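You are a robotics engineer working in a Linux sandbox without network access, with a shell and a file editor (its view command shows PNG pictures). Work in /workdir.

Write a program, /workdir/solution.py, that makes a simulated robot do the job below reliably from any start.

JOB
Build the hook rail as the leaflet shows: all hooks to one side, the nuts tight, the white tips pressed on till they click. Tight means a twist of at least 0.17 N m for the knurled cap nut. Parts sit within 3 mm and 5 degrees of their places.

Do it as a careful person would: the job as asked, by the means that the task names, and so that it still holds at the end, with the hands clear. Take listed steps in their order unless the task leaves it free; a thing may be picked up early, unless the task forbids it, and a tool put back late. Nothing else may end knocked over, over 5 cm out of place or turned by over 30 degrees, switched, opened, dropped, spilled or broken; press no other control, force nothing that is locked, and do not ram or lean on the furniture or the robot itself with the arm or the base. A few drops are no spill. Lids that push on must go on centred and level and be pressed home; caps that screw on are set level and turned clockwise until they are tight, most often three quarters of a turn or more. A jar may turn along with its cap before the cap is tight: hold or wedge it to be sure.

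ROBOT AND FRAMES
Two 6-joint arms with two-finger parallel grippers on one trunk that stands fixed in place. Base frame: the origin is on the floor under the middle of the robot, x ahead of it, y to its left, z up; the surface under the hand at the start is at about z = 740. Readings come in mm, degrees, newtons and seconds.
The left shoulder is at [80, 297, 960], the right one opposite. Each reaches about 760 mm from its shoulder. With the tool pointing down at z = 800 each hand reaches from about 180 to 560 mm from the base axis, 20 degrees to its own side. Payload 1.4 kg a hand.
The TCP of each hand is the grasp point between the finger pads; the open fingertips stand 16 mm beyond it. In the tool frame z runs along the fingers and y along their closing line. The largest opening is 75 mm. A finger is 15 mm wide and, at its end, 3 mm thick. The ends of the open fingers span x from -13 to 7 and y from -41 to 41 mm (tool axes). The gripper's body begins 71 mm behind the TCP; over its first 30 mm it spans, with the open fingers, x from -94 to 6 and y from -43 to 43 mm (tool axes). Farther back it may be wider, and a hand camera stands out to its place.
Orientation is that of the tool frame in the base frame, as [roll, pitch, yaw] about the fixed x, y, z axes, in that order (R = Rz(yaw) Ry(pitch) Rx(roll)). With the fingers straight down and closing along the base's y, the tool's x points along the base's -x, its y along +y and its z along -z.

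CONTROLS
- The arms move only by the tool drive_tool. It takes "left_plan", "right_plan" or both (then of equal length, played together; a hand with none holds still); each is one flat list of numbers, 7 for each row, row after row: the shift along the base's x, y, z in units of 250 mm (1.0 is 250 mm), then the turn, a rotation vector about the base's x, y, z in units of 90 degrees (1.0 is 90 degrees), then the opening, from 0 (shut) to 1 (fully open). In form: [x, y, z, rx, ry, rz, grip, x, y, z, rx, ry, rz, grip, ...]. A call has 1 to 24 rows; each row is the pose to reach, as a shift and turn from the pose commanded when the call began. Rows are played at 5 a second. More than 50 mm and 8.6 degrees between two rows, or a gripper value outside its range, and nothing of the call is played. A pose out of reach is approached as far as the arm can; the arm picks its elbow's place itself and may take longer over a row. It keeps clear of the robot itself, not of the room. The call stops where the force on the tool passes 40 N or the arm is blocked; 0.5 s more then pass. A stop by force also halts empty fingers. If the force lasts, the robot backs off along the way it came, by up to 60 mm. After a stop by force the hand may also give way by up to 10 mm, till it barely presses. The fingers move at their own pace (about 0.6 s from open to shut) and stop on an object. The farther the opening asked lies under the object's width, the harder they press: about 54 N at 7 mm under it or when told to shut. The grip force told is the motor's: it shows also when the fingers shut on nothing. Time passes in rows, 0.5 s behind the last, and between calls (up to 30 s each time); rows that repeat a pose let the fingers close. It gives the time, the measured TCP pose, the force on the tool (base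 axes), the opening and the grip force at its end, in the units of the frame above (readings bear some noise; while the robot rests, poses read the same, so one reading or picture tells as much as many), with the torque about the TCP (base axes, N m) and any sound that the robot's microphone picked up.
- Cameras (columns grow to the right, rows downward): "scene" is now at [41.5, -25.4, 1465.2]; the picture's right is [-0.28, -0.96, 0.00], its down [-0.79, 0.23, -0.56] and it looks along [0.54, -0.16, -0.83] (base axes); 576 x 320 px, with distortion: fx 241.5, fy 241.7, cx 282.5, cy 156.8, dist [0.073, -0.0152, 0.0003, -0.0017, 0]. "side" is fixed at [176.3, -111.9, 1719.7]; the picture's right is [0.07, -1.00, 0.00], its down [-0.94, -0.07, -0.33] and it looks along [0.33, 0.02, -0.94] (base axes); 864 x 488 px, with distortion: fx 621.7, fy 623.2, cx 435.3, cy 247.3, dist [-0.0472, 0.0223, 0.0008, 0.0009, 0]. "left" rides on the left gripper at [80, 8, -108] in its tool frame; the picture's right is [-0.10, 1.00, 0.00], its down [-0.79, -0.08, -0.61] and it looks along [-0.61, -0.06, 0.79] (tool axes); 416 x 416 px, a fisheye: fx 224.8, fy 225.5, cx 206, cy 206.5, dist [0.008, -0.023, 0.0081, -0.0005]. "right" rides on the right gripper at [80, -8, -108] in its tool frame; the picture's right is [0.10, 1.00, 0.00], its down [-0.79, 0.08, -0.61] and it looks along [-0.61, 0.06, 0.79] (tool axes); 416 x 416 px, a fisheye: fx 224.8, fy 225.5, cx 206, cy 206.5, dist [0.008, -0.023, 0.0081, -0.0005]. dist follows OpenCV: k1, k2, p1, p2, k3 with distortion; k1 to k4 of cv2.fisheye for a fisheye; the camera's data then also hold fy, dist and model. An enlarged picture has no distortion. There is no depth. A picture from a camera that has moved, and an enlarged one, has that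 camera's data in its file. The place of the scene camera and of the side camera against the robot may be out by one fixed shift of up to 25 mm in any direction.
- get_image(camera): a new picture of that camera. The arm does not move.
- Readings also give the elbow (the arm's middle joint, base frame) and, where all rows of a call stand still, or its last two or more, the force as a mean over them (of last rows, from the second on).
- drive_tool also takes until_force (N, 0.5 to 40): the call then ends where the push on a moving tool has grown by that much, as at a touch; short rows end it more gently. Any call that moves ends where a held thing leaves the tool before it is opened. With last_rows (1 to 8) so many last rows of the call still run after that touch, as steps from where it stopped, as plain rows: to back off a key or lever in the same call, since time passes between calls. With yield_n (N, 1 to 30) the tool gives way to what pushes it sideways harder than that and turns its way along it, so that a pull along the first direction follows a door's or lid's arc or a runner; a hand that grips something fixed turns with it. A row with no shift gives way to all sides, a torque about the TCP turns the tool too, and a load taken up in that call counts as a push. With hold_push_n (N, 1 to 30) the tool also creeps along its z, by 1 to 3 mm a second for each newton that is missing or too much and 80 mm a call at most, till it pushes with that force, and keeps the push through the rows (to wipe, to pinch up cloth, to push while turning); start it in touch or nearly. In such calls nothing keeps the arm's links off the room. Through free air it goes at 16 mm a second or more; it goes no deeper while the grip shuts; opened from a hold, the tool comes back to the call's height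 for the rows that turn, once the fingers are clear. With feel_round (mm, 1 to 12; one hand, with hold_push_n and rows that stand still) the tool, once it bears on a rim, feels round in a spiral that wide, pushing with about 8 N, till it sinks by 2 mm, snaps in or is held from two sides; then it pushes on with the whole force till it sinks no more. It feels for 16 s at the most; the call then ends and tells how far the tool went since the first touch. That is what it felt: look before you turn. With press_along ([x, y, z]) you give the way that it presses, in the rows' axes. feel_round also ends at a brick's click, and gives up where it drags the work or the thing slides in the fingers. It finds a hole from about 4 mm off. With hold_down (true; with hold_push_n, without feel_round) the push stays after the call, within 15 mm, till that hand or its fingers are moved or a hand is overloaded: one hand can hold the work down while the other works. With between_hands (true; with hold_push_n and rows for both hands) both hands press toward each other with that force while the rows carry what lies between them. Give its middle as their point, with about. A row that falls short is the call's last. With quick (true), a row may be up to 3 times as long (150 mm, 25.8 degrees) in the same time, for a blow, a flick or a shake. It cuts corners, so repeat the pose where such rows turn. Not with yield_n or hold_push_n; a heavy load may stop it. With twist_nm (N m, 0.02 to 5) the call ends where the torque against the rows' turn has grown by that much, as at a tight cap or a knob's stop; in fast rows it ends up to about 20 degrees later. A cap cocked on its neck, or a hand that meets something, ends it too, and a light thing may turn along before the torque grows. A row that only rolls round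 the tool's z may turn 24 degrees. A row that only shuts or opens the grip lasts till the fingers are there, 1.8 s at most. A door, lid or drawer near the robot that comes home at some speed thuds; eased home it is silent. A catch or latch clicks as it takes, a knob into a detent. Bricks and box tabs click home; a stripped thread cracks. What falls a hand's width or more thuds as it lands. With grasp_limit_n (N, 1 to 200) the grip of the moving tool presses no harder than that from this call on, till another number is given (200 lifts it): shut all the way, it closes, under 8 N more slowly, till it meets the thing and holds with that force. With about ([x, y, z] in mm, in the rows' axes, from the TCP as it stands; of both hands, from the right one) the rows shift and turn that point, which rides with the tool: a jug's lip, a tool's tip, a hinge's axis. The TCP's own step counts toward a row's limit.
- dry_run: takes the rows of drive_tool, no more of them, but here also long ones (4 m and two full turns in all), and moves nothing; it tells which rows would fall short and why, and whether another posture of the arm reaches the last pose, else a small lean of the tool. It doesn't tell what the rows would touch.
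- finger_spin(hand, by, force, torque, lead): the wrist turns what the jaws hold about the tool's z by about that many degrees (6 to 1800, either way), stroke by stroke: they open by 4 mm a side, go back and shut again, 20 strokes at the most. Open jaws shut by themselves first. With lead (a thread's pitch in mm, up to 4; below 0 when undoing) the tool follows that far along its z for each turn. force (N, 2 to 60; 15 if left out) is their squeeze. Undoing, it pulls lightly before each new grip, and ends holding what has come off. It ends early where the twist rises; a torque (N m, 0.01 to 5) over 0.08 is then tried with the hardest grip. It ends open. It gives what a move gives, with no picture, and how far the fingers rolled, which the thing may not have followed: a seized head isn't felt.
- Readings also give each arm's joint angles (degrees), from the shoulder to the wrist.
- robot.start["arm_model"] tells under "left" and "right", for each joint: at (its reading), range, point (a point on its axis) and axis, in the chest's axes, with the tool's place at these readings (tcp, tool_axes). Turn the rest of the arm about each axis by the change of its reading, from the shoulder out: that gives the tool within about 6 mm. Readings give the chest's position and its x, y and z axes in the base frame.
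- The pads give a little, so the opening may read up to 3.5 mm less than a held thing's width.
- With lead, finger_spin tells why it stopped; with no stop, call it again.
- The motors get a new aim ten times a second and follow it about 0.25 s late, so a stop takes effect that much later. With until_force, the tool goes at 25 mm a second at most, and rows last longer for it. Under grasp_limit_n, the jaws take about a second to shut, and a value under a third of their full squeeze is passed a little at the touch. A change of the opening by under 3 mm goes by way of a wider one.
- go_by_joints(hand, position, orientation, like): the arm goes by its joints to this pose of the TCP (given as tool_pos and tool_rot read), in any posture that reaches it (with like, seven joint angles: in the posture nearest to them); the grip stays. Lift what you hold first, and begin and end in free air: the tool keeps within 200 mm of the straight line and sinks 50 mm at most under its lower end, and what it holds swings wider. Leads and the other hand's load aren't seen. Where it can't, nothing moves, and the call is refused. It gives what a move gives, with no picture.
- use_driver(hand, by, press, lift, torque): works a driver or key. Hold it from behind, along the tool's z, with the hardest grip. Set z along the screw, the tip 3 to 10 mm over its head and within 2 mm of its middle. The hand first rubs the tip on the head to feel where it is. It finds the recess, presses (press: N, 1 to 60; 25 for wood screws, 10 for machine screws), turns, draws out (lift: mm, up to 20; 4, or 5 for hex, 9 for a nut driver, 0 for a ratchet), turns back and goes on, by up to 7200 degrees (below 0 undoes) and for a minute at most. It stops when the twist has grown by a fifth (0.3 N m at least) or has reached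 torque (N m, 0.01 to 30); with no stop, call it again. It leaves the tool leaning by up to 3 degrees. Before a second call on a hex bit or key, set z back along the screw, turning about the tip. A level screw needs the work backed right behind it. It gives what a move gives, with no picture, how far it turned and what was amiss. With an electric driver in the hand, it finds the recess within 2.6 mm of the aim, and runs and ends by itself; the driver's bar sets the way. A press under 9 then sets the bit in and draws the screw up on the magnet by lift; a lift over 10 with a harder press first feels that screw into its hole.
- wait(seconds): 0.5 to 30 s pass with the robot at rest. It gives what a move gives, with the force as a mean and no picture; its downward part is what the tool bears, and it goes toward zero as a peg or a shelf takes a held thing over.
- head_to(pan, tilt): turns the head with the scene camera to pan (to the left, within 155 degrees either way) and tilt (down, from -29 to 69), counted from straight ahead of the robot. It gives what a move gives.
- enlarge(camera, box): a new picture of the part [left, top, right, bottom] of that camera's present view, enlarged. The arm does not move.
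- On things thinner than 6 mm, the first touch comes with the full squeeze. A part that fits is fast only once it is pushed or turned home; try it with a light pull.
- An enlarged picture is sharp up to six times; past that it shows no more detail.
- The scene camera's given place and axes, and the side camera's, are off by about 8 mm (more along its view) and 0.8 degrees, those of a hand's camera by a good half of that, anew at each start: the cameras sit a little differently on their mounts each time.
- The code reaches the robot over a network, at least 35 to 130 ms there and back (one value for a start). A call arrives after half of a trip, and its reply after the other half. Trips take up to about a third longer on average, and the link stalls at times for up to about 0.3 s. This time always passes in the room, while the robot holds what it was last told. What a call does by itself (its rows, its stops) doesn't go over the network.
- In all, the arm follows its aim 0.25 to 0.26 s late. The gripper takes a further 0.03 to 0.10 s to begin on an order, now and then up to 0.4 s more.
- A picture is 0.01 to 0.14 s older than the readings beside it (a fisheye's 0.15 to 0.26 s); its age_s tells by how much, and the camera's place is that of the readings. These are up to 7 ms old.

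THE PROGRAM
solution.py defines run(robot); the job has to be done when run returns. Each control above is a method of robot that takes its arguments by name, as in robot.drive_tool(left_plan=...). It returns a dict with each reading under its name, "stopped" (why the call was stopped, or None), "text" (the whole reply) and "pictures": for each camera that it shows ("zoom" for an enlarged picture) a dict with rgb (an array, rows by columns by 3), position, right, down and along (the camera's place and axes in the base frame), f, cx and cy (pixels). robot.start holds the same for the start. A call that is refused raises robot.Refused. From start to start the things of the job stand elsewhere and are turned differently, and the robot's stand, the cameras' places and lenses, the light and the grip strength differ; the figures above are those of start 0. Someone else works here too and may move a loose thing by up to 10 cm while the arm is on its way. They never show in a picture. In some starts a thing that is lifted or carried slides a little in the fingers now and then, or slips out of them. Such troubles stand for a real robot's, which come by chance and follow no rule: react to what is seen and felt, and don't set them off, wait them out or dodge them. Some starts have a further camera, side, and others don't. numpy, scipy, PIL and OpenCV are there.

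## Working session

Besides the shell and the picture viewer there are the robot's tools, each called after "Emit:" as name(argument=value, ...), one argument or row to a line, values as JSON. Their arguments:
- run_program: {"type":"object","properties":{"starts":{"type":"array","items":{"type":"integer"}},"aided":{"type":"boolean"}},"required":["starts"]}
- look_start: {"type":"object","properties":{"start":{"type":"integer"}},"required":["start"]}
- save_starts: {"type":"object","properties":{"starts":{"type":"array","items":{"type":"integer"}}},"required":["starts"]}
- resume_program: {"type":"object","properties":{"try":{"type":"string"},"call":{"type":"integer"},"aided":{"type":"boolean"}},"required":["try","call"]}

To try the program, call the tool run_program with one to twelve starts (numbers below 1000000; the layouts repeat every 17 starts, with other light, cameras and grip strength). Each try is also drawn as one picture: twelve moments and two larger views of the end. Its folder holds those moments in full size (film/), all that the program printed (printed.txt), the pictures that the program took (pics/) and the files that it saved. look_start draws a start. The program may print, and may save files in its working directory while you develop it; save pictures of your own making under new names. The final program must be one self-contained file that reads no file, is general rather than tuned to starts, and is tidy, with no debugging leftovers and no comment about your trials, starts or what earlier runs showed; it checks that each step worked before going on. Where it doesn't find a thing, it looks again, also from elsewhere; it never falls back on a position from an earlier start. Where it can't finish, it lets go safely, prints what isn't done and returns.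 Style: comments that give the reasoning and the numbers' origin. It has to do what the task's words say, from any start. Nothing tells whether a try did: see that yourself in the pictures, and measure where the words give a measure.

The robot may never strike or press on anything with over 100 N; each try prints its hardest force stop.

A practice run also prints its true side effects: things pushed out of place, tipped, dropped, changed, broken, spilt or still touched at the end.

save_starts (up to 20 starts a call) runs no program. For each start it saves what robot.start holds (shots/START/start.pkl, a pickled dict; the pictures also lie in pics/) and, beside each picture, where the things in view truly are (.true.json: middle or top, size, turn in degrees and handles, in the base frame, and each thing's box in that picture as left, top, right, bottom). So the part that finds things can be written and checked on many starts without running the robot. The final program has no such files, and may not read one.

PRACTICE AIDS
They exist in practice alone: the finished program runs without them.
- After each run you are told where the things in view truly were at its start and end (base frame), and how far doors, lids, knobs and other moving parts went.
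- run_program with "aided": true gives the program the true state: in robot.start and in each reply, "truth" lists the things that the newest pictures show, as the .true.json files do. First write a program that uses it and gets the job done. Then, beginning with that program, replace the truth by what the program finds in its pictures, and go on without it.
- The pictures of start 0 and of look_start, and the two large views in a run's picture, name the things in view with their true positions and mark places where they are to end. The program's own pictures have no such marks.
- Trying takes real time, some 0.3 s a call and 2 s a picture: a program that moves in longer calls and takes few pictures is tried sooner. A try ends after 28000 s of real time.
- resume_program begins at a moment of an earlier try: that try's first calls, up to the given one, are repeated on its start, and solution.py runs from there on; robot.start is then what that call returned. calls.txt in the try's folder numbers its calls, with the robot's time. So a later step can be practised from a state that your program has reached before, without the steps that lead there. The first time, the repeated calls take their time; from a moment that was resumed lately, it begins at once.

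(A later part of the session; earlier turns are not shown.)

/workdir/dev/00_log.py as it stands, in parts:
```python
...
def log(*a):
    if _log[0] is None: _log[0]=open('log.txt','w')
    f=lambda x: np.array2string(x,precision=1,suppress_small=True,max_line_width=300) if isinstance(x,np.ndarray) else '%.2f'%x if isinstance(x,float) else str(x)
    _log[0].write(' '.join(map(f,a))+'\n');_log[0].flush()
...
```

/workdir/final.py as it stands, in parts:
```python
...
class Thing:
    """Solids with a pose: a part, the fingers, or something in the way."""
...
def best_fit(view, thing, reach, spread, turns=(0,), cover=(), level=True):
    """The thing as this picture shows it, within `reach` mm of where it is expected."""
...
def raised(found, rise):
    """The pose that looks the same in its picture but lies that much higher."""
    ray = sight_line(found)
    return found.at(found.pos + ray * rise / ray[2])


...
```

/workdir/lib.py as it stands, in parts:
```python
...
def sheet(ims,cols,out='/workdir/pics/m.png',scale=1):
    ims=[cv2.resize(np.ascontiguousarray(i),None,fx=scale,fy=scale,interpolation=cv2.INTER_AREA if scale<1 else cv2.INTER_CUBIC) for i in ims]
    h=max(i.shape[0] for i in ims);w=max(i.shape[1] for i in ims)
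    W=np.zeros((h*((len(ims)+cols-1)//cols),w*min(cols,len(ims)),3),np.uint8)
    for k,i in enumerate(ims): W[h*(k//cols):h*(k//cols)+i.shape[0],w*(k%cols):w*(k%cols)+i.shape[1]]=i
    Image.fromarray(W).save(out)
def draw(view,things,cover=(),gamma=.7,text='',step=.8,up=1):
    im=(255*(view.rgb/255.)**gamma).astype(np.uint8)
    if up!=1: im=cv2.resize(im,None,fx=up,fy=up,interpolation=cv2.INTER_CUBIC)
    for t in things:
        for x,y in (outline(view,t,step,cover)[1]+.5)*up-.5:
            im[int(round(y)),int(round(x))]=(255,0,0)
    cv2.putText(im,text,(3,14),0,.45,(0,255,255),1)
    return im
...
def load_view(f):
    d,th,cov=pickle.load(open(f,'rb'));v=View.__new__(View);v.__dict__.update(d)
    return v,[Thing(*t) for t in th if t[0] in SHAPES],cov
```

View /workdir/pics/m.png

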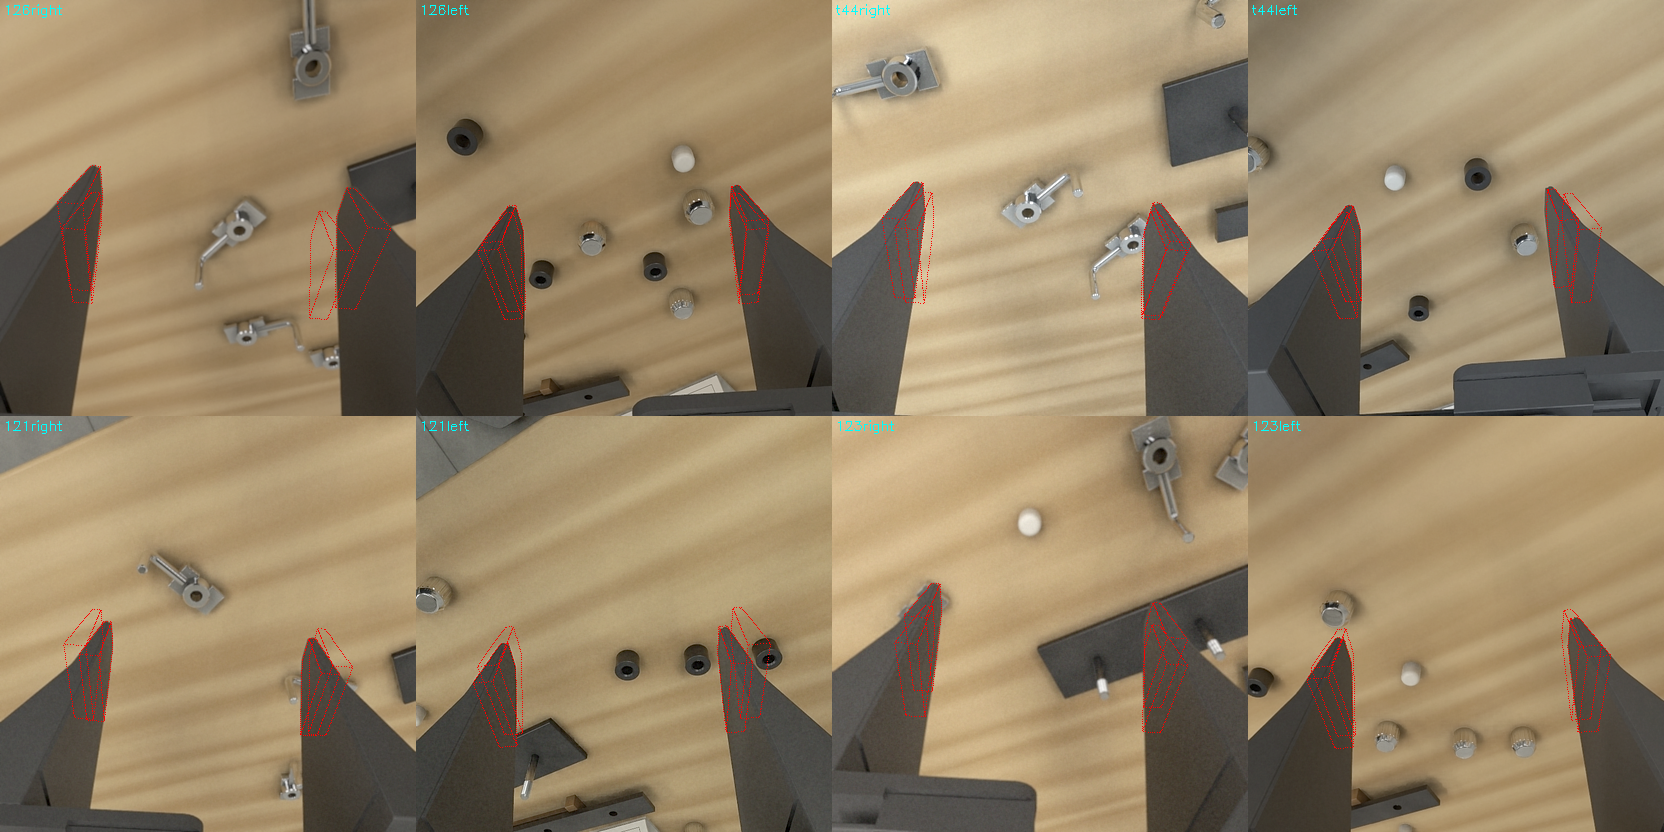

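```bash
cd /workdir && python3 - <<'EOF'
import glob,re,numpy as np
rows=[]
for d in sorted(glob.glob('runs/02[46]_start*')+glob.glob('runs/03[03]_start*')):
    L=open(d+'/log.txt').read().split('\n')
    t=[]
    for i,l in enumerate(L):
        if l.startswith('table') and not L[i+1].startswith('table'):
            v=[float(x) for x in re.findall(r'-?\d+\.?\d*',l)]
            n=1
            while L[i-n].startswith('table'): n+=1
            t.append('%.0f,%.0f:%.1f(%d)'%(v[0],v[1],v[2],n))
    print(d[5:],' '.join(t))
EOF
```

```text
024_start17 619,-499:755.7(4) 580,221:754.9(3)
024_start18 580,-500:757.2(4) 600,260:752.0(3)
024_start19 579,-500:754.4(4) 580,219:753.6(3)
024_start20 579,-401:754.4(4) 599,260:752.6(3)
024_start22 621,-440:754.3(4) 600,261:756.1(3)
024_start23 619,-500:755.7(4) 601,261:751.5(3)
024_start25 619,-441:752.2(4) 600,260:752.5(3)
024_start27 580,-440:757.6(4) 600,259:753.5(3)
024_start28 539,-560:754.0(4) 600,260:761.7(3)
024_start30 578,-501:756.0(4) 601,261:753.3(3)
024_start31 580,-441:755.1(4) 580,259:755.9(3)
024_start33 621,-441:756.9(4) 600,261:752.3(3)
026_start34 399,1:756.8(1) 321,-181:756.0(1) 400,-539:757.7(1) 621,-478:757.8(1) 500,200:754.7(1) 341,79:757.9(1) 580,220:753.1(1)
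026_start35 359,20:757.4(1) 300,-219:758.1(1) 379,-541:757.2(1) 600,-540:754.4(1) 481,181:753.7(1) 280,141:756.6(1) 598,259:751.4(1)
026_start38 319,19:756.1(1) 319,-180:756.7(1) 440,-521:756.2(1) 619,-500:757.7(1) 480,181:758.8(1) 300,140:762.3(1) 598,261:756.3(1)
026_start40 280,1:756.7(1) 280,-121:756.6(1) 420,-540:755.8(1) 620,-520:755.4(1) 480,179:754.3(1) 280,140:757.5(1) 600,260:751.7(1)
026_start41 359,1:757.4(1) 259,-60:758.7(1) 379,-501:757.7(1) 619,-481:756.8(1) 480,201:753.5(1) 300,140:755.1(1) 599,261:750.9(1)
026_start43 320,0:755.9(1) 400,-199:754.9(1) 460,-539:755.5(1) 619,-440:754.9(1) 478,180:759.4(1) 320,140:761.4(1) 598,261:757.1(1)
026_start44 359,60:756.8(1) 380,-501:756.1(1) 599,-440:755.3(1) 500,159:756.9(1) 300,178:750.8(1) 600,259:759.3(1)
026_start46 359,-0:758.8(1) 320,-160:757.4(1) 420,-520:753.2(1) 600,-519:750.8(1) 481,239:754.4(1) 320,120:756.6(1) 600,261:753.7(1)
026_start47 280,20:757.1(1) 300,-219:755.9(1) 400,-500:756.1(1) 621,-502:758.5(1) 479,220:755.3(1) 261,79:758.5(1) 599,260:753.4(1)
026_start48 360,1:756.8(1) 320,-320:756.1(1) 400,-500:756.7(1) 600,-420:754.3(1) 440,220:759.2(1) 320,139:761.3(1) 600,281:755.4(1)
026_start49 379,40:764.3(1) 340,-260:755.8(1) 400,-481:755.8(1) 561,-379:755.4(1) 500,220:754.7(1) 320,140:757.0(1) 600,261:751.6(1)
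026_start65 361,-0:757.2(1) 321,-240:757.8(1) 360,-521:757.9(1) 599,-420:754.8(1) 420,240:756.2(1) 300,140:758.2(1) 619,261:752.8(1)
030_start112 360,60:756.3(2) 400,-520:755.6(2) 581,-420:755.6(2) 501,180:754.8(2) 319,79:756.8(2) 620,281:753.8(2)
030_start53 360,20:756.3(2) 300,-140:756.2(2) 421,-501:754.8(2) 620,-501:754.9(2) 500,179:755.5(2) 299,119:756.5(2) 579,240:752.8(2)
030_start54 340,21:756.9(2) 300,-201:758.6(2) 420,-481:757.9(2) 622,-440:755.8(2) 481,200:754.1(2) 300,200:756.6(2) 601,260:752.8(2)
030_start55 380,20:756.2(2) 279,-160:757.5(2) 419,-520:757.6(2) 619,-480:759.3(2) 461,179:756.3(2) 279,140:759.7(2) 600,241:752.8(2)
030_start56 380,21:757.6(2) 300,-200:757.2(2) 359,-481:756.1(2) 600,-461:754.9(2) 501,179:755.2(2) 300,99:757.9(2) 620,241:753.8(2)
030_start59 359,-41:757.2(2) 319,-300:758.2(2) 440,-520:755.6(2) 620,-459:754.0(2) 440,140:755.5(2) 340,140:757.8(2) 621,221:749.7(2)
030_start62 380,20:760.1(3) 299,-260:754.8(2) 419,-481:755.2(2) 540,-521:753.4(2) 600,261:756.8(2)
030_start63 359,1:759.7(2) 279,-181:759.6(2) 420,-501:754.2(2) 600,-520:752.0(2) 460,240:755.4(2) 339,120:757.3(2) 580,240:752.8(2)
030_start66 359,81:758.1(2) 320,-240:756.5(2) 400,-460:755.6(2) 620,-501:754.6(2) 500,220:755.7(2) 280,141:759.3(2) 599,280:754.1(2)
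030_start67 379,0:755.1(2) 319,-100:754.9(2) 399,-481:756.0(2) 600,-439:756.6(2) 460,180:758.6(2) 319,120:762.4(2) 600,260:753.8(2)
030_start69 399,41:756.9(2) 340,-200:756.6(2) 439,-540:756.3(2) 620,-520:756.3(2) 521,199:754.9(2) 340,139:758.1(2) 619,260:751.6(2)
030_start82 340,0:757.4(2) 300,-320:756.8(2) 380,-521:757.4(2) 560,-421:756.2(2) 421,219:756.1(2) 280,140:759.4(2) 601,281:750.7(2)
033_start120 379,1:757.2(2) 320,-219:757.3(2) 420,-560:756.6(2) 620,-540:755.5(2) 500,181:753.2(2) 320,119:754.7(2) 620,241:751.1(2)
033_start121 378,41:758.4(2) 300,-140:757.4(2) 419,-520:756.4(2) 599,-500:755.8(2) 520,180:753.9(2) 300,120:756.9(2) 600,220:753.3(2)
033_start122 359,40:756.4(2) 319,-220:756.6(2) 419,-481:757.7(2) 628,-442:771.9(2) 479,180:757.2(2) 300,180:759.1(2) 600,240:755.2(2)
033_start123 399,21:754.7(2) 319,-181:756.2(2) 440,-520:756.2(2) 619,-521:756.5(2) 500,201:753.2(2) 320,140:755.2(2) 620,261:752.8(2)
033_start124 378,0:758.5(2) 299,-221:758.2(2) 379,-501:756.7(2) 599,-481:754.5(2) 500,180:753.4(2) 340,119:755.2(2) 620,241:755.2(2)
033_start125 281,20:756.9(2) 360,-360:756.0(2) 380,-501:756.9(2) 620,-501:757.6(2) 481,200:755.4(2) 300,160:756.5(2) 600,261:753.0(2)
033_start126 361,1:748.5(2) 400,-520:749.0(2) 620,-499:744.7(1) 499,201:760.2(2) 320,140:760.1(2) 619,241:758.9(2)
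033_start127 319,-19:758.6(2) 299,-281:758.2(2) 400,-521:756.8(2) 600,-459:754.7(2) 480,140:752.3(2) 299,159:757.1(2) 600,239:748.4(2)
033_start128 378,40:756.1(2) 299,-140:756.1(2) 460,-560:755.2(2) 620,-441:756.5(2) 480,200:755.8(2) 319,140:757.6(2) 619,260:754.5(2)
033_start129 360,40:755.4(3) 359,-521:755.8(2) 579,-460:754.3(2) 501,140:753.8(2) 320,39:753.5(2) 620,240:754.8(2)
033_start130 380,1:758.9(2) 320,-259:756.4(2) 440,-480:755.5(2) 559,-501:754.4(2) 299,140:748.0(2) 620,280:756.0(2)
033_start131 399,-0:758.4(2) 319,-181:756.5(2) 439,-502:752.6(2) 599,-501:753.9(2) 460,239:754.5(2) 321,161:756.1(2) 619,262:753.7(2)
```

```bash
cd /workdir && python3 - <<'EOF'
import glob,re,numpy as np,collections
W=collections.defaultdict(list)
for d in sorted(glob.glob('runs/02[46]_start*')+glob.glob('runs/03[03]_start*')):
    L=open(d+'/log.txt').read().split('\n')
    cur=None
    for i,l in enumerate(L):
        if l.startswith('== fetch') or l.startswith('== relay'):
            p=l.split();cur=p
        elif l.startswith('== clear'): cur=None
        if l.startswith('shut') and cur and cur[2]=='hook' and cur[6]=='hook':
            v=[float(x) for x in re.findall(r'-?\d+\.?\d*',l)]
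            held=next((x for x in L[i+1:i+4] if x.startswith(('held','SETB'))),'')
            askew=abs((float(cur[4])+90)%180-90)
            W[askew>0].append((v[0],v[-1],d[5:],cur[3],cur[4],held[:70]))
for k in W:
    a=np.array([w[:2] for w in W[k]]);print(k,len(a),np.percentile(a[:,0],[0,5,25,50,75,95,100]),np.percentile(a[:,1],[0,5,25,50,75,95,100]))
    for w in W[k]:
        if w[0]>19.5 or k: print('   ',w)
EOF
```

```text
True 80 [ 0.    0.   17.6  18.05 18.3  20.8  20.9 ] [-1.9   -1.505 -0.9   -0.5   -0.1    0.4    0.9  ]
    (17.9, -0.6, '024_start17', '0', '-30', 'held 17.90 [-0.  -0.1 -0.7] [-0.6  0.9  3.1] 0.58')
    (18.2, -0.2, '024_start20', '0', '165', 'held 18.20 [ 0.6 -0.4  1.2] [-0.1  0.1 -0.2] 0.63')
    (18.2, 0.0, '024_start22', '0', '-30', 'held 18.20 [ 0.3 -0.1  0.4] [ 0.2  0.5 -1.2] 0.60')
    (17.8, -0.6, '024_start23', '0', '195', 'held 17.80 [-0.8 -0.1 -0.4] [0.3 0.4 4.9] 0.63')
    (17.5, -0.4, '024_start23', '0', '15', 'held 17.50 [-0.2  0.1 -0.5] [-0.5  0.2  4.3] 0.63')
    (17.9, -1.1, '024_start25', '0', '-30', 'held 17.90 [-0.1 -0.1  0.5] [ 0.6 -0.2 -2.2] 0.66')
    (18.7, -0.5, '024_start25', '-10', '195', 'held 18.70 [-2.6 -2.5 -1.1] [ -0.3   1.9 -14.8] 0.33')
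    (18.3, -0.6, '024_start27', '0', '165', 'held 18.30 [-0.8  0.4 -0.6] [-1.1 -0.   0.3] 0.72')
    (18.0, -0.7, '024_start27', '0', '150', 'held 18.00 [-1.6  0.1  0. ] [-0.2 -0.1  0.3] 0.70')
    (17.6, 0.1, '024_start33', '10', '210', 'held 17.60 [-0.  -0.3  0.2] [-0.9 -1.2 -5. ] 0.54')
    (17.5, -1.0, '024_start33', '0', '210', 'held 17.50 [ 0.1 -0.1  0.7] [-0.3  0.2 -6.2] 0.52')
    (17.7, -0.0, '026_start34', '0', '-30', 'held 17.70 [-0.8  0.3 -0.6] [-0.3  0.7  4.2] 0.48')
    (17.7, 0.2, '026_start34', '0', '-30', 'held 17.70 [0.  0.1 0.4] [-0.1 -0.   3.6] 0.63')
    (18.0, -0.6, '026_start38', '-10', '150', 'held 18.00 [ 0.8 -0.   0.7] [-0.5 -0.8  0.6] 0.67')
    (18.0, 0.4, '026_start38', '-10', '150', 'held 18.00 [ 1.6 -0.4  0.2] [ 0.4 -1.5  0.3] 0.59')
    (18.0, -0.8, '026_start40', '0', '30', 'held 18.00 [-0.2  0.1 -0. ] [-0.1  0.4  0.6] 0.63')
    (18.1, -1.0, '026_start41', '0', '150', 'held 18.10 [0.5 0.  0.2] [ 0.  -0.  -0.8] 0.77')
    (17.2, 0.4, '026_start41', '30', '195', 'held 17.20 [-1.   0.3  0.4] [3.8 0.4 7.2] 0.59')
    (17.4, -0.8, '026_start43', '10', '150', 'held 17.40 [-0.7 -0.2  0.2] [ 2.  -0.2  7.5] 0.75')
    (18.5, -0.9, '026_start43', '-10', '150', 'held 18.50 [-2.3  0.  -2.2] [0.1 4.3 2.5] 0.16')
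    (18.2, -0.0, '026_start43', '0', '15', 'held 18.20 [0.1 0.2 0.3] [-0.7  0.8 -0. ] 0.56')
    (20.6, -1.4, '026_start44', '0', '165', 'held 20.60 [0.3 0.8 0.5] [ 0.8 -1.  15.7] 0.37')
    (18.2, -0.3, '026_start44', '0', '150', 'held 18.20 [-0.9 -0.  -0.3] [-0.5  0.5 -0.9] 0.64')
    (18.3, -0.2, '026_start48', '0', '-30', 'held 18.30 [-0.7 -0.3  0.3] [ 0.4  0.8 -1.8] 0.68')
    (18.3, -0.6, '026_start65', '0', '-30', 'held 18.90 [-0.6 -0.  -0.2] [-0.4  0.9 -1.2] 0.41')
    (17.4, 0.9, '026_start65', '0', '-30', 'held 17.40 [0.1 0.1 0. ] [ 0.1 -0.1  2.6] 0.41')
    (17.8, -0.3, '030_start112', '0', '165', 'held 17.80 [-0.   0.1 -0.3] [-0.4 -0.9 -3.6] 0.75')
    (20.9, -0.6, '030_start112', '0', '165', 'held 20.90 [0.5 0.7 0.3] [-0.3 -2.4 15.9] 0.50')
    (18.2, -0.2, '030_start112', '0', '150', 'held 18.20 [ 0.2 -0.1  0.3] [-0.1 -0.3 -1. ] 0.72')
    (18.2, -0.1, '030_start53', '0', '165', 'held 18.20 [ 1.1 -0.1 -0. ] [-0.2  0.6 -0.3] 0.66')
    (20.7, -0.7, '030_start54', '0', '195', 'held 20.70 [-0.7  0.   0.1] [ -1.3  -1.5 -14.8] 0.39')
    (18.3, -1.2, '030_start54', '0', '165', 'held 18.30 [ 0.1 -0.1 -0. ] [-1.   0.2  0.5] 0.58')
    (17.7, 0.2, '030_start55', '-10', '150', 'held 17.70 [-0.1 -0.1  0.5] [-0.3 -1.   4. ] 0.54')
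    (18.3, -0.8, '030_start55', '20', '195', 'held 18.30 [-1.  -0.3 -0.7] [-0.2  0.  -2.5] 0.57')
    (20.8, -1.2, '030_start55', '0', '165', 'held 20.80 [-0.5  0.  -0. ] [ 0.1 -1.4 12.9] 0.55')
    (18.2, -0.8, '030_start56', '5', '-30', 'held 18.20 [-0.4 -0.2 -0.5] [ 0.2 -0.4 -2.1] 0.66')
    (18.2, -0.4, '030_start56', '0', '165', 'held 18.20 [0.8 0.1 0.2] [-0.2  0.2 -0.4] 0.68')
    (18.1, -1.4, '030_start59', '5', '-30', 'held 18.10 [-0.3 -0.3 -0.1] [-0.2 -0.6 -0.5] 0.66')
    (18.1, -0.9, '030_start59', '0', '165', 'held 18.10 [ 0.2 -0.1 -0.5] [-0.1  1.  -0.7] 0.72')
    (18.5, -0.9, '030_start59', '0', '165', 'held 18.50 [ 0.5 -0.2  0.4] [0.  0.4 1.7] 0.58')
    (18.1, -0.7, '030_start59', '0', '165', 'held 18.10 [-0.  -0.1 -0.3] [-0.   0.7  0.1] 0.69')
    (18.2, -0.8, '030_start62', '0', '165', 'held 18.20 [0.  0.  0.1] [ 0.  -0.5 -0. ] 0.67')
    (17.4, -0.5, '030_start63', '0', '195', 'held 17.40 [ 0.6 -0.3 -0.3] [ 0.5 -0.9  5.9] 0.49')
    (17.6, -0.2, '030_start63', '0', '165', 'held 17.60 [ 0.2 -0.3 -0.1] [ 0.6 -0.1 -8.7] 0.69')
    (17.9, -1.9, '030_start67', '15', '195', 'held 17.90 [ 0.5 -0.3 -0.2] [-0.3 -1.   0.6] 0.70')
    (18.2, -0.4, '030_start67', '10', '210', 'held 19.00 [ 0.5 -2.  -0.2] [ -2.8  -1.3 -11.6] 0.18')
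    (17.5, -0.3, '030_start82', '10', '210', 'SETBACK a hook has slipped out of the hand 578.20')
    (17.7, 0.4, '030_start82', '10', '195', 'held 17.70 [-0.6 -0.   0.5] [ 0.9 -1.6  5.1] 0.68')
    (17.5, -0.4, '030_start82', '10', '195', 'held 17.50 [ 0.1 -0.   0.6] [ 1.6 -1.9  8.1] 0.72')
    (17.7, 0.2, '030_start82', '0', '195', 'held 17.70 [1.1 0.  1.4] [-0.  -1.5  5. ] 0.67')
    (0.0, -0.3, '033_start122', '0', '195', 'SETBACK the fingers missed a hook 2028.00')
    (0.0, 0.4, '033_start122', '0', '210', 'SETBACK the fingers missed a hook 2089.40')
    (0.0, 0.1, '033_start122', '0', '195', 'SETBACK the fingers missed a hook 2150.20')
    (0.0, 0.3, '033_start122', '0', '210', 'SETBACK the fingers missed a hook 2269.20')
    (0.0, -0.2, '033_start122', '10', '210', 'SETBACK the fingers missed a hook 2329.70')
    (0.0, 0.3, '033_start122', '0', '195', 'SETBACK the fingers missed a hook 2389.90')
    (19.0, 0.7, '033_start123', '-20', '150', 'held 19.00 [-1.2 -0.7 -1. ] [-0.5  2.4  1.7] 0.21')
    (18.2, 0.0, '033_start123', '0', '165', 'held 18.20 [-0.2 -0.  -0.3] [-1.   1.  -0.6] 0.56')
    (17.4, -1.3, '033_start123', '20', '195', 'held 17.40 [-1.3 -0.4 -0.2] [ 2.1 -0.7  5.4] 0.59')
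    (20.8, -1.8, '033_start123', '0', '165', 'held 20.80 [0.1 0.5 0. ] [ 1.7  0.5 14.6] 0.34')
    (20.8, -1.4, '033_start123', '0', '165', 'held 20.80 [1.2 0.  0.7] [ 1.2 -1.  14. ] 0.36')
    (18.7, -1.5, '033_start123', '0', '165', 'held 18.70 [1.9 0.1 1.1] [ 0.7  0.1 12.1] 0.45')
    (17.6, -1.2, '033_start124', '0', '-30', 'held 17.60 [ 0.7  0.1 -0. ] [-0.2 -1.8  2.8] 0.50')
    (17.5, -0.1, '033_start124', '0', '165', 'held 17.50 [-0.2  0.1 -0.9] [-0.8  0.9 -8.6] 0.63')
    (18.9, -1.1, '033_start124', '0', '165', 'held 18.90 [-1.2  0.5 -1.9] [ 1.1  0.8 15.1] 0.48')
    (18.3, -0.3, '033_start124', '0', '165', 'held 18.30 [-0.   0.2 -0.7] [-0.2  0.8  0.6] 0.66')
    (17.6, 0.1, '033_start126', '0', '195', 'held 17.60 [ 0.3 -1.   0.6] [-1.5 -0.1  3.5] 0.34')
    (17.6, -0.5, '033_start126', '0', '195', 'held 17.60 [ 0.4 -1.8  0.7] [-1.6  1.   5.6] 0.38')
    (17.7, -0.6, '033_start127', '5', '-30', 'held 17.70 [-0.2  0.1  0.1] [-0.1 -0.2  1.6] 0.62')
    (18.3, -0.7, '033_start127', '0', '165', 'held 18.30 [-0.3  0.1 -0.3] [0.1 0.9 0.4] 0.60')
    (18.3, -0.2, '033_start127', '0', '165', 'held 18.30 [-0.1  0.1 -0.2] [ 0.1  0.5 -0.1] 0.57')
    (17.5, -0.9, '033_start128', '10', '150', 'held 17.50 [-0.1 -0.1 -0.3] [ 1.4 -0.1  5.7] 0.76')
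    (18.5, -1.6, '033_start128', '-10', '150', 'held 18.50 [-0.3  1.  -0.4] [ 0.3  1.2 11.3] 0.20')
    (17.5, -0.6, '033_start128', '0', '165', 'held 17.50 [2.  0.3 0.4] [-0.6 -0.4 -5.5] 0.61')
    (17.5, -0.6, '033_start128', '0', '195', 'held 17.50 [0.8 0.2 0.4] [-0.2 -0.7  5.8] 0.66')
    (18.7, -0.3, '033_start129', '0', '165', 'held 18.70 [1.4 0.8 1. ] [-0.9 -1.5  8. ] 0.54')
    (20.8, -1.6, '033_start129', '0', '165', 'held 20.80 [-0.2  0.7 -0.5] [ 0.6  1.2 15.6] 0.49')
    (17.7, -0.5, '033_start129', '0', '150', 'held 17.70 [0.8 0.1 0.2] [-0.2  0.2  4. ] 0.70')
    (18.2, 0.6, '033_start130', '0', '165', 'held 18.20 [0.  0.2 0.3] [-0.1 -0.2  0.2] 0.68')
    (18.2, -1.2, '033_start131', '0', '165', 'held 18.20 [ 0.8 -0.4  0.6] [ 0.7 -0.9 -0.7] 0.67')
False 229 [ 0.  18.6 18.8 18.8 18.9 19.  21.1] [-2.7 -1.3 -0.7 -0.3  0.   1.1  3.6]
    (20.7, -1.2, '024_start18', '-20', '0', 'held 20.70 [-0.4  0.2  0.1] [ 0.2  0.6 -0.2] 0.54')
    (20.7, -1.3, '026_start40', '-10', '180', 'held 20.70 [0.9 0.2 0.7] [-0.3 -1.4  1.5] 0.38')
    (21.0, -1.5, '026_start44', '0', '180', 'held 21.00 [-0.6  0.4 -0.9] [-0.7 -0.9  0.2] 0.63')
    (21.1, -2.7, '030_start55', '0', '0', 'held 21.10 [0. 0. 0.] [-0.4 -0.3 -0.1] 0.67')
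    (20.8, -0.6, '033_start124', '52', '0', 'held 20.80 [-0.7 -0.3  0.8] [5.8 1.2 5.2] 0.58')
```

```bash
cd /workdir && grep -v "route\|settle" runs/033_start131/log.txt | sed -n 20,150p | cut -c1-170
```

```text
table [320.8 161.1 756.1] [ 1.3 -0.5  2.2]
table [619.  261.2 753.6] [ 1.5 -0.2  2.3]
table [619.3 261.5 753.7] [ 1.1 -0.6  1.3]
cal [ 0.7 -0.   0.7 -3.4  0.5  1.   2.5 -0.2  5.3 -0.1 -0.2  0.1 -0.   0.7  0.4] [ 496.2 -228.2  740.2] [0.4 0.9 1.5 1.  1.1 0.8 0.5 0.4 1.2 0.6 1.1]
STATE cal 100.40 call 104 {'drive_tool': [57, 122.80000000000001], 'head_to': [1, 1.3], 'get_image': [3, 4.4], 'enlarge': [43, 57.50000000000002]}
== fetch spacer 0 0.00 0.00 spacer right 2.50 [488.9 -11.7 740. ] [ 491.7 -100.8  748.2] 22.03 100.40
look spacer [-1.7  3.5  1.4] 0.00 0.71
look spacer [ 0.6 -1.1  1.7] 0.00 0.76
shut 18.60 [0.  0.2 0.6] [-0.1 -1.3  0.3]
held 18.60 [ 2.9 -0.3 -1.6] [ 0.6 -1.4  0. ] 0.93
held 18.60 [ 0.1  0.  -0.2] [-0.2 -0.1  0. ] 0.98
pin [2.6 1.7 0.7] 0.58
touch -6.46 [-5.1 -1.5 -0.4]
touch 1.45 [-0.6  0.   0.2]
peck 0 0 depth 47.52 [-1.1 -1.5] [-4.9 -2.6  0.6]
== relay spacer 35 0.00 0.00 spacer right 2.50 [549.2 102.1 740. ] [380. -20. 740.] 41.43 206.50
look spacer [6.5 6.6 0.3] 0.00 0.38
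SETBACK a spacer is not where it was 213.20
follow [-0.5 -1.4 -0.2] 0.06 0.65
survey 225.50 bar 601 -179, hook 614 -440, hook 414 -441, hook 393 -240, hook 332 -320, nut 513 46, nut 486 186, nut 371 192, nut 308 13, spacer 592 122, spacer 574 199, 
== examine spacer [549.2 102.1 740. ] right 247.60
gone spacer [591.9 122.2 740. ]
     spacer 0.47 0.91 0.27
     nut 0.57 1.00 0.35
     tip 0.48 0.76 0.28
     hook 0.14 1.00 0.53
     lying spacer 0.36 0.89 0.31
     lying spacer 0.38 0.89 0.32
     lying nut 0.23 1.00 0.45
     lying nut 0.27 1.00 0.36
     lying tip 0.38 0.59 0.28
     lying tip 0.46 0.74 0.31
     upturned nut 0.22 1.00 0.49
     upturned tip 0.24 0.80 0.34
     upturned hook 0.14 1.00 0.90
  found 1 nut [550.1 114.  741. ] -0.00
  found 0 [] [] []
== relay spacer 15 0.00 0.00 spacer left 2.50 [574.3 199.5 740. ] [380. -20. 740.] -48.57 166.40
look spacer [-10.4   0.7  -1.9] 0.00 0.84
look spacer [ 1.2 -0.6 -0.5] 0.00 0.80
shut 17.70 [-0.5  0.6  1.2] [-0.7  1.6  0.6]
held 17.70 [-0.7  0.2  1.4] [-0.2  1.8  0. ] 0.94
held 17.70 [-0.1 -0.1  0.3] [ 0.  0. -0.] 0.95
set down True [-0.   1.   1.1]
== fetch spacer 0 0.00 0.00 spacer right 2.50 [380. -19. 740.] [ 496.1 -184.4  748.2] 11.43 270.00
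look spacer [4.5 1.9 1.2] 0.00 0.76
look spacer [-1.5 -0.8  2.3] 0.00 0.89
shut 17.50 [ 0.6 -0.4 -0.5] [ 0.2 -0.5  0.7]
held 17.50 [ 1.6 -0.2 -1.4] [ 0.1 -0.8  0. ] 0.93
held 17.50 [ 0.1 -0.  -0.1] [ 0.1 -0.   0. ] 0.94
pin [-0.7 -1.2 -0.1] 0.65
touch 2.17 [-1.9 -1.1  0.6]
peck 0 0 depth 47.24 [-0.9  0.2] [3.4 0.7 2.6]
== examine nut [513.3  46.4 740. ] right 354.30
     spacer 0.28 1.00 1.11
     nut 0.52 1.00 1.02
     tip 0.44 0.93 1.25
     lying spacer 0.34 1.00 1.10
     lying spacer 0.33 1.00 1.10
     lying nut 0.27 1.00 1.02
     lying nut 0.19 1.00 1.03
     lying tip 0.36 0.92 1.25
     lying tip 0.25 0.92 1.25
     right-lying hook 0.16 1.00 0.97
     upturned nut 0.26 1.00 1.11
     upturned tip 0.21 0.89 1.25
     upturned hook 0.16 1.00 0.98
  found 1 nut [516.2  52.6 740.6] -0.00
  found 0 [] [] []
== examine nut [486.2 185.7 740. ] left 373.30
     spacer 0.41 1.00 0.85
     nut 0.56 1.00 0.85
     tip 0.60 1.00 0.84
     hook 0.15 1.00 0.92
     hook 0.15 1.00 0.90
     lying spacer 0.37 0.96 0.85
     lying spacer 0.34 0.93 0.84
     lying nut 0.33 0.97 0.87
     lying nut 0.31 1.00 0.81
     lying tip 0.47 0.97 0.85
     lying tip 0.41 0.99 0.86
     right-lying hook 0.13 1.00 0.96
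     upturned nut 0.44 1.00 0.85
     upturned tip 0.49 1.00 0.85
     upturned hook 0.16 1.00 0.91
  found 1 nut [478.5 187.5 741. ] 0.00
  found 0 [] [] []
== examine nut [371.  192.5 740. ] left 373.30
     spacer 0.45 1.00 0.75
     nut 0.52 1.00 0.79
     tip 0.61 1.00 0.63
     hook 0.14 1.00 0.92
     lying spacer 0.30 1.00 0.73
     lying spacer 0.33 0.99 0.73
     lying nut 0.28 0.98 0.72
     lying nut 0.34 1.00 0.72
     lying tip 0.49 0.97 0.64
     lying tip 0.47 0.92 0.63
     upturned nut 0.48 1.00 0.82
     upturned tip 0.50 1.00 0.63
  found 1 nut [360.4 192.3 739.9] 0.00
  found 0 [] [] []
== examine nut [307.8  12.8 740. ] right 438.30
     spacer 0.52 0.98 0.75
     nut 0.60 1.00 0.77
     tip 0.53 0.97 0.54
     hook 0.16 1.00 0.84
     hook 0.16 1.00 0.83
     lying spacer 0.39 0.97 0.69
     lying spacer 0.38 0.99 0.69
     lying nut 0.34 1.00 0.79
     lying nut 0.33 1.00 0.78
     lying tip 0.56 0.93 0.55
     lying tip 0.53 0.93 0.62
     left-lying hook 0.15 1.00 0.90
     left-lying hook 0.14 1.00 0.96
     right-lying hook 0.12 1.00 0.89
     right-lying hook 0.15 1.00 0.97
     upturned nut 0.55 1.00 0.78
     upturned tip 0.59 0.98 0.55
  found 1 nut [305.8  14.4 740.4] 0.00
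  found 0 [] [] []
== examine nut [550.1 114.  740. ] right 459.50
     spacer 0.39 0.92 0.26
     nut 0.50 1.00 0.35
     tip 0.26 0.73 0.30
     lying spacer 0.38 0.88 0.32
     lying spacer 0.37 0.87 0.32
     lying nut 0.18 1.00 0.45
     lying nut 0.26 1.00 0.37
     lying tip 0.34 0.68 0.29
```

```bash
cd /workdir && ls runs/033_start131/v0[3-6]*.jpg | head -40 | tr '\n' ' '; cat > th.py <<'EOF'
from lib import *
ims=[]
for p in sorted(glob.glob('runs/033_start131/v*_id.pkl'))[:2]+[q for q in sorted(glob.glob('runs/033_start131/v*_spacer.pkl'))[:9]]:
    v,th,cov=load_view(p)
    if not th: continue
    t=th[0];t.view=v
    res=[]
    for rise in (-12,-8,-4,0,4,8,12):
        g=raised(t,rise)
        r=best_fit(v,Thing('spacer',g.pos),6,[2,2,1.5,0,0,0]);res.append(r)
    print(p[-16:],t.pos.round(1),v.pos.round(),[(round(r.match,2),round(r.pos[2]-740,1)) for r in res])
    ims.append(draw(v,[max(res,key=lambda r:r.match)],text=p[-16:]))
sheet(ims[:12],4)
EOF
OMP_NUM_THREADS=1 python3 th.py
```

```text
runs/033_start131/v030_stud.jpg runs/033_start131/v031_stud.jpg runs/033_start131/v032_stud.jpg runs/033_start131/v033_stud.jpg runs/033_start131/v034_stud.jpg runs/033_start131/v035_spacer.jpg runs/033_start131/v036_spacer.jpg runs/033_start131/v037_spacer.jpg runs/033_start131/v038_spacer.jpg runs/033_start131/v039_stud.jpg runs/033_start131/v040_spacer.jpg runs/033_start131/v041_map.jpg runs/033_start131/v042_id.jpg runs/033_start131/v043_id.jpg runs/033_start131/v044_id.jpg runs/033_start131/v045_id.jpg runs/033_start131/v046_spacer.jpg runs/033_start131/v047_spacer.jpg runs/033_start131/v048_spacer.jpg runs/033_start131/v049_spacer.jpg runs/033_start131/v050_spacer.jpg runs/033_start131/v051_spacer.jpg runs/033_start131/v052_spacer.jpg runs/033_start131/v053_spacer.jpg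 runs/033_start131/v054_stud.jpg runs/033_start131/v055_id.jpg runs/033_start131/v056_id.jpg runs/033_start131/v057_id.jpg runs/033_start131/v058_id.jpg runs/033_start131/v059_id.jpg runs/033_start131/v060_id.jpg runs/033_start131/v061_id.jpg runs/033_start131/v062_id.jpg runs/033_start131/v063_id.jpg runs/033_start131/v064_id.jpg runs/033_start131/v065_id.jpg runs/033_start131/v066_id.jpg runs/033_start131/v067_id.jpg runs/033_start131/v068_id.jpg runs/033_start131/v069_id.jpg t131/v042_id.pkl [550.1 114.  741. ] [468. -60. 842.] [(np.float64(0.31), np.float64(-10.8)), (np.float64(0.38), np.float64(-6.6)), (np.float64(0.44), np.float64(-2.6)), (np.float64(0.53), np.float64(1.2)), (np.float64(0.74), np.float64(6.2)), (np.float64(0.47), np.float64(9.9)), (np.float64(0.44), np.float64(13.7))]
t131/v043_id.pkl [550.1 114.  741. ] [515. -77. 840.] [(np.float64(0.38), np.float64(-10.7)), (np.float64(0.38), np.float64(-7.0)), (np.float64(0.45), np.float64(-3.0)), (np.float64(0.49), np.float64(0.7)), (np.float64(0.84), np.float64(5.6)), (np.float64(0.54), np.float64(9.5)), (np.float64(0.44), np.float64(13.4))]
/v035_spacer.pkl [487.2  -8.2 741.4] [ 475. -112.  913.] [(np.float64(0.43), np.float64(-10.8)), (np.float64(0.4), np.float64(-6.1)), (np.float64(0.64), np.float64(0.2)), (np.float64(0.73), np.float64(1.8)), (np.float64(0.65), np.float64(4.1)), (np.float64(0.46), np.float64(8.8)), (np.float64(0.34), np.float64(12.8))]
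/v036_spacer.pkl [487.9  -8.6 741.9] [515. -92. 893.] [(np.float64(0.39), np.float64(-9.9)), (np.float64(0.58), np.float64(-0.7)), (np.float64(0.73), np.float64(1.5)), (np.float64(0.77), np.float64(2.8)), (np.float64(0.72), np.float64(3.6)), (np.float64(0.68), np.float64(4.7)), (np.float64(0.34), np.float64(13.3))]
/v037_spacer.pkl [487.5 -10.4 784.6] [517. -92. 913.] [(np.float64(0.5), np.float64(33.5)), (np.float64(0.76), np.float64(43.9)), (np.float64(0.75), np.float64(44.2)), (np.float64(0.76), np.float64(44.4)), (np.float64(0.77), np.float64(44.6)), (np.float64(0.83), np.float64(45.5)), (np.float64(0.42), np.float64(55.4))]
/v038_spacer.pkl [498.8 -98.7 815.3] [ 421. -130.  944.] [(np.float64(0.5), np.float64(64.5)), (np.float64(0.91), np.float64(74.7)), (np.float64(0.92), np.float64(75.0)), (np.float64(0.92), np.float64(75.2)), (np.float64(0.92), np.float64(75.5)), (np.float64(0.91), np.float64(75.8)), (np.float64(0.5), np.float64(84.2))]
/v040_spacer.pkl [555.7 108.7 740.3] [405.  41. 844.] [(np.float64(0.31), np.float64(-12.7)), (np.float64(0.32), np.float64(-8.7)), (np.float64(0.32), np.float64(-3.8)), (np.float64(0.39), np.float64(0.4)), (np.float64(0.63), np.float64(5.9)), (np.float64(0.58), np.float64(7.6)), (np.float64(0.42), np.float64(12.6))]
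/v046_spacer.pkl [563.9 200.2 738.1] [464. 274. 891.] [(np.float64(0.38), np.float64(-14.0)), (np.float64(0.51), np.float64(-8.9)), (np.float64(0.83), np.float64(-3.2)), (np.float64(0.85), np.float64(-2.3)), (np.float64(0.69), np.float64(-0.7)), (np.float64(0.37), np.float64(6.0)), (np.float64(0.31), np.float64(10.4))]
/v047_spacer.pkl [564.1 200.3 739.1] [447. 231. 870.] [(np.float64(0.34), np.float64(-13.3)), (np.float64(0.52), np.float64(-6.8)), (np.float64(0.8), np.float64(-1.5)), (np.float64(0.8), np.float64(-1.0)), (np.float64(0.71), np.float64(-0.1)), (np.float64(0.36), np.float64(6.2)), (np.float64(0.32), np.float64(10.6))]
/v048_spacer.pkl [561.1 202.4 780.3] [446. 231. 890.] [(np.float64(0.48), np.float64(30.0)), (np.float64(0.52), np.float64(33.7)), (np.float64(0.68), np.float64(37.3)), (np.float64(0.61), np.float64(40.0)), (np.float64(0.63), np.float64(40.5)), (np.float64(0.36), np.float64(48.2)), (np.float64(0.3), np.float64(53.3))]
/v049_spacer.pkl [377.5 -16.  783.7] [303.  80. 891.] [(np.float64(0.42), np.float64(32.9)), (np.float64(0.49), np.float64(36.7)), (np.float64(0.75), np.float64(43.3)), (np.float64(0.75), np.float64(43.6)), (np.float64(0.77), np.float64(43.9)), (np.float64(0.34), np.float64(50.7)), (np.float64(0.31), np.float64(56.6))]
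```

```bash
cd /workdir && cat src/10_kin.py && head -5 runs/033_start131/calls.txt && sed -n 60,66p runs/033_start131/calls.txt | cut -c1-300
```

```text
import contextlib
import copy
import functools
import itertools

import numpy as np
import cv2
from scipy.spatial import ConvexHull
from scipy.optimize import least_squares
from scipy.spatial.transform import Rotation

# ---------------------------------------------------------------- geometry
# All lengths are in mm, all angles in degrees.

UP = np.array([0.0, 0.0, 1.0])
DOWN = np.diag([-1.0, 1.0, -1.0])    # tool axes: fingers down, camera toward the robot
TABLE = 740.0                        # the calibration makes this the table's height


def norm(v):
    return np.sqrt(np.einsum("...i,...i", v, v))


def unit(v):
    return v / np.maximum(norm(v), 1e-9)[..., None]


def wrap(angle, period=360.0):
    return (angle + period / 2) % period - period / 2


def heading(v):
    return np.degrees(np.arctan2(v[..., 1], v[..., 0]))


def flat(angle):
    """Level unit vector with this heading."""
    a = np.radians(angle)
    return np.stack([np.cos(a), np.sin(a), 0 * a], -1)


def turn(axis, angle):
    """Rotation about x (0), y (1) or z (2); takes arrays of angles too."""
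    a = np.radians(np.asarray(angle, float))
    i, j = (axis + 1) % 3, (axis + 2) % 3
    m = np.zeros(a.shape + (3, 3))
    m[..., axis, axis] = 1
    m[..., i, i] = m[..., j, j] = np.cos(a)
    m[..., j, i] = np.sin(a)
    m[..., i, j] = -np.sin(a)
    return m


def from_rotvec(v):
    return Rotation.from_rotvec(v, degrees=True).as_matrix()


def to_rotvec(m):
    return Rotation.from_matrix(m).as_rotvec(degrees=True)


def between(origin, end, step, angle):
    """Poses from the origin straight to the end, at most `step` and `angle` apart."""
    shift, swing = end[0] - origin[0], to_rotvec(end[1] @ origin[1].T)
    count = int(max(1, np.ceil(norm(shift) / step), np.ceil(norm(swing) / angle)))
    return [(origin[0] + shift * s, from_rotvec(swing * s) @ origin[1]) for s in np.arange(1, count + 1) / count]


def attitude(yaw, tilt=0.0, roll=0.0):
    """Tool axes. yaw: where the camera looks; tilt swings the fingers that way,
    about their closing line; roll lifts one end of the closing line."""
    return turn(2, yaw) @ turn(0, roll) @ turn(1, -np.asarray(tilt, float)) @ DOWN


# ---------------------------------------------------------------- kinematics
# Link lengths as robot.start["arm_model"] gives them; both arms are alike.

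SHOULDER_OUT, UPPER_ARM, FOREARM = 20.0, 264.0, float(np.hypot(245, 60))
FOREARM_KINK = float(np.degrees(np.arctan2(60, 245)))
WRIST_LINK = 74.0
WRIST_TO_TCP = np.array([44.0, 0.0, 166.3])      # tool axes
# Joint ranges: pan, shoulder, elbow, wrist pitch, wrist yaw (0 = straight), roll.
# The elbow stays bent: a stretched arm reads its joints' friction as a force of 40 N.
JOINT_LOW = np.array([-120.0, -60.0, FOREARM_KINK + 14, -88.0, -88.0, -118.0])
JOINT_HIGH = np.array([120.0, 118.0, 165.0, 88.0, 88.0, 118.0])


def forward(q):
    """TCP position (from the top of the pan axis) and tool axes for joint angles q."""
    upper = np.radians(q[..., 1])
    fore = np.radians(q[..., 1] + q[..., 2] - FOREARM_KINK)
    pitch = q[..., 1] + q[..., 2] + q[..., 3]
    link = np.radians(pitch)
    out = SHOULDER_OUT + UPPER_ARM * np.sin(upper) + FOREARM * np.sin(fore) + WRIST_LINK * np.sin(link)
    up = UPPER_ARM * np.cos(upper) + FOREARM * np.cos(fore) + WRIST_LINK * np.cos(link)
    axes = turn(2, q[..., 0]) @ turn(1, pitch - 180) @ turn(0, q[..., 4]) @ turn(2, q[..., 5]) @ DOWN
    return flat(q[..., 0]) * out[..., None] + UP * up[..., None] + axes @ WRIST_TO_TCP, axes


def inverse(pos, axes):
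    """Joint angles, elbow up. Out of reach, the elbow comes out under its lower end."""
    wrist = pos - axes @ WRIST_TO_TCP
    pan = heading(wrist)
    local = turn(2, -pan) @ axes
    pitch = np.degrees(np.arctan2(local[..., 0, 2], local[..., 2, 2])) % 360
    yaw = np.degrees(np.arcsin(np.clip(local[..., 1, 2], -1, 1)))
    rest = turn(0, -yaw) @ turn(1, 180 - pitch) @ local @ DOWN
    out = norm(wrist[..., :2]) - SHOULDER_OUT - WRIST_LINK * np.sin(np.radians(pitch))
    up = wrist[..., 2] - WRIST_LINK * np.cos(np.radians(pitch))
    cos_bend = (out ** 2 + up ** 2 - UPPER_ARM ** 2 - FOREARM ** 2) / (2 * UPPER_ARM * FOREARM)
    bend = np.arccos(np.clip(cos_bend, -1, 1))
    shoulder = np.degrees(np.arctan2(out, up)
                          - np.arctan2(FOREARM * np.sin(bend), UPPER_ARM + FOREARM * np.cos(bend)))
    elbow = np.degrees(bend) + FOREARM_KINK - 100 * np.maximum(cos_bend - 1, 0)
    return np.stack([pan, shoulder, elbow, pitch - shoulder - elbow, yaw, heading(rest[..., 0])], -1)

1 3.6 s drive_tool
2 8.0 s drive_tool
3 9.1 s head_to
4 9.1 s get_image
5 9.2 s enlarge
60 84.4 s drive_tool
61 86.3 s drive_tool
62 87.5 s drive_tool
63 88.5 s drive_tool
64 91.2 s drive_tool
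65 93.0 s drive_tool
66 94.2 s drive_tool
```

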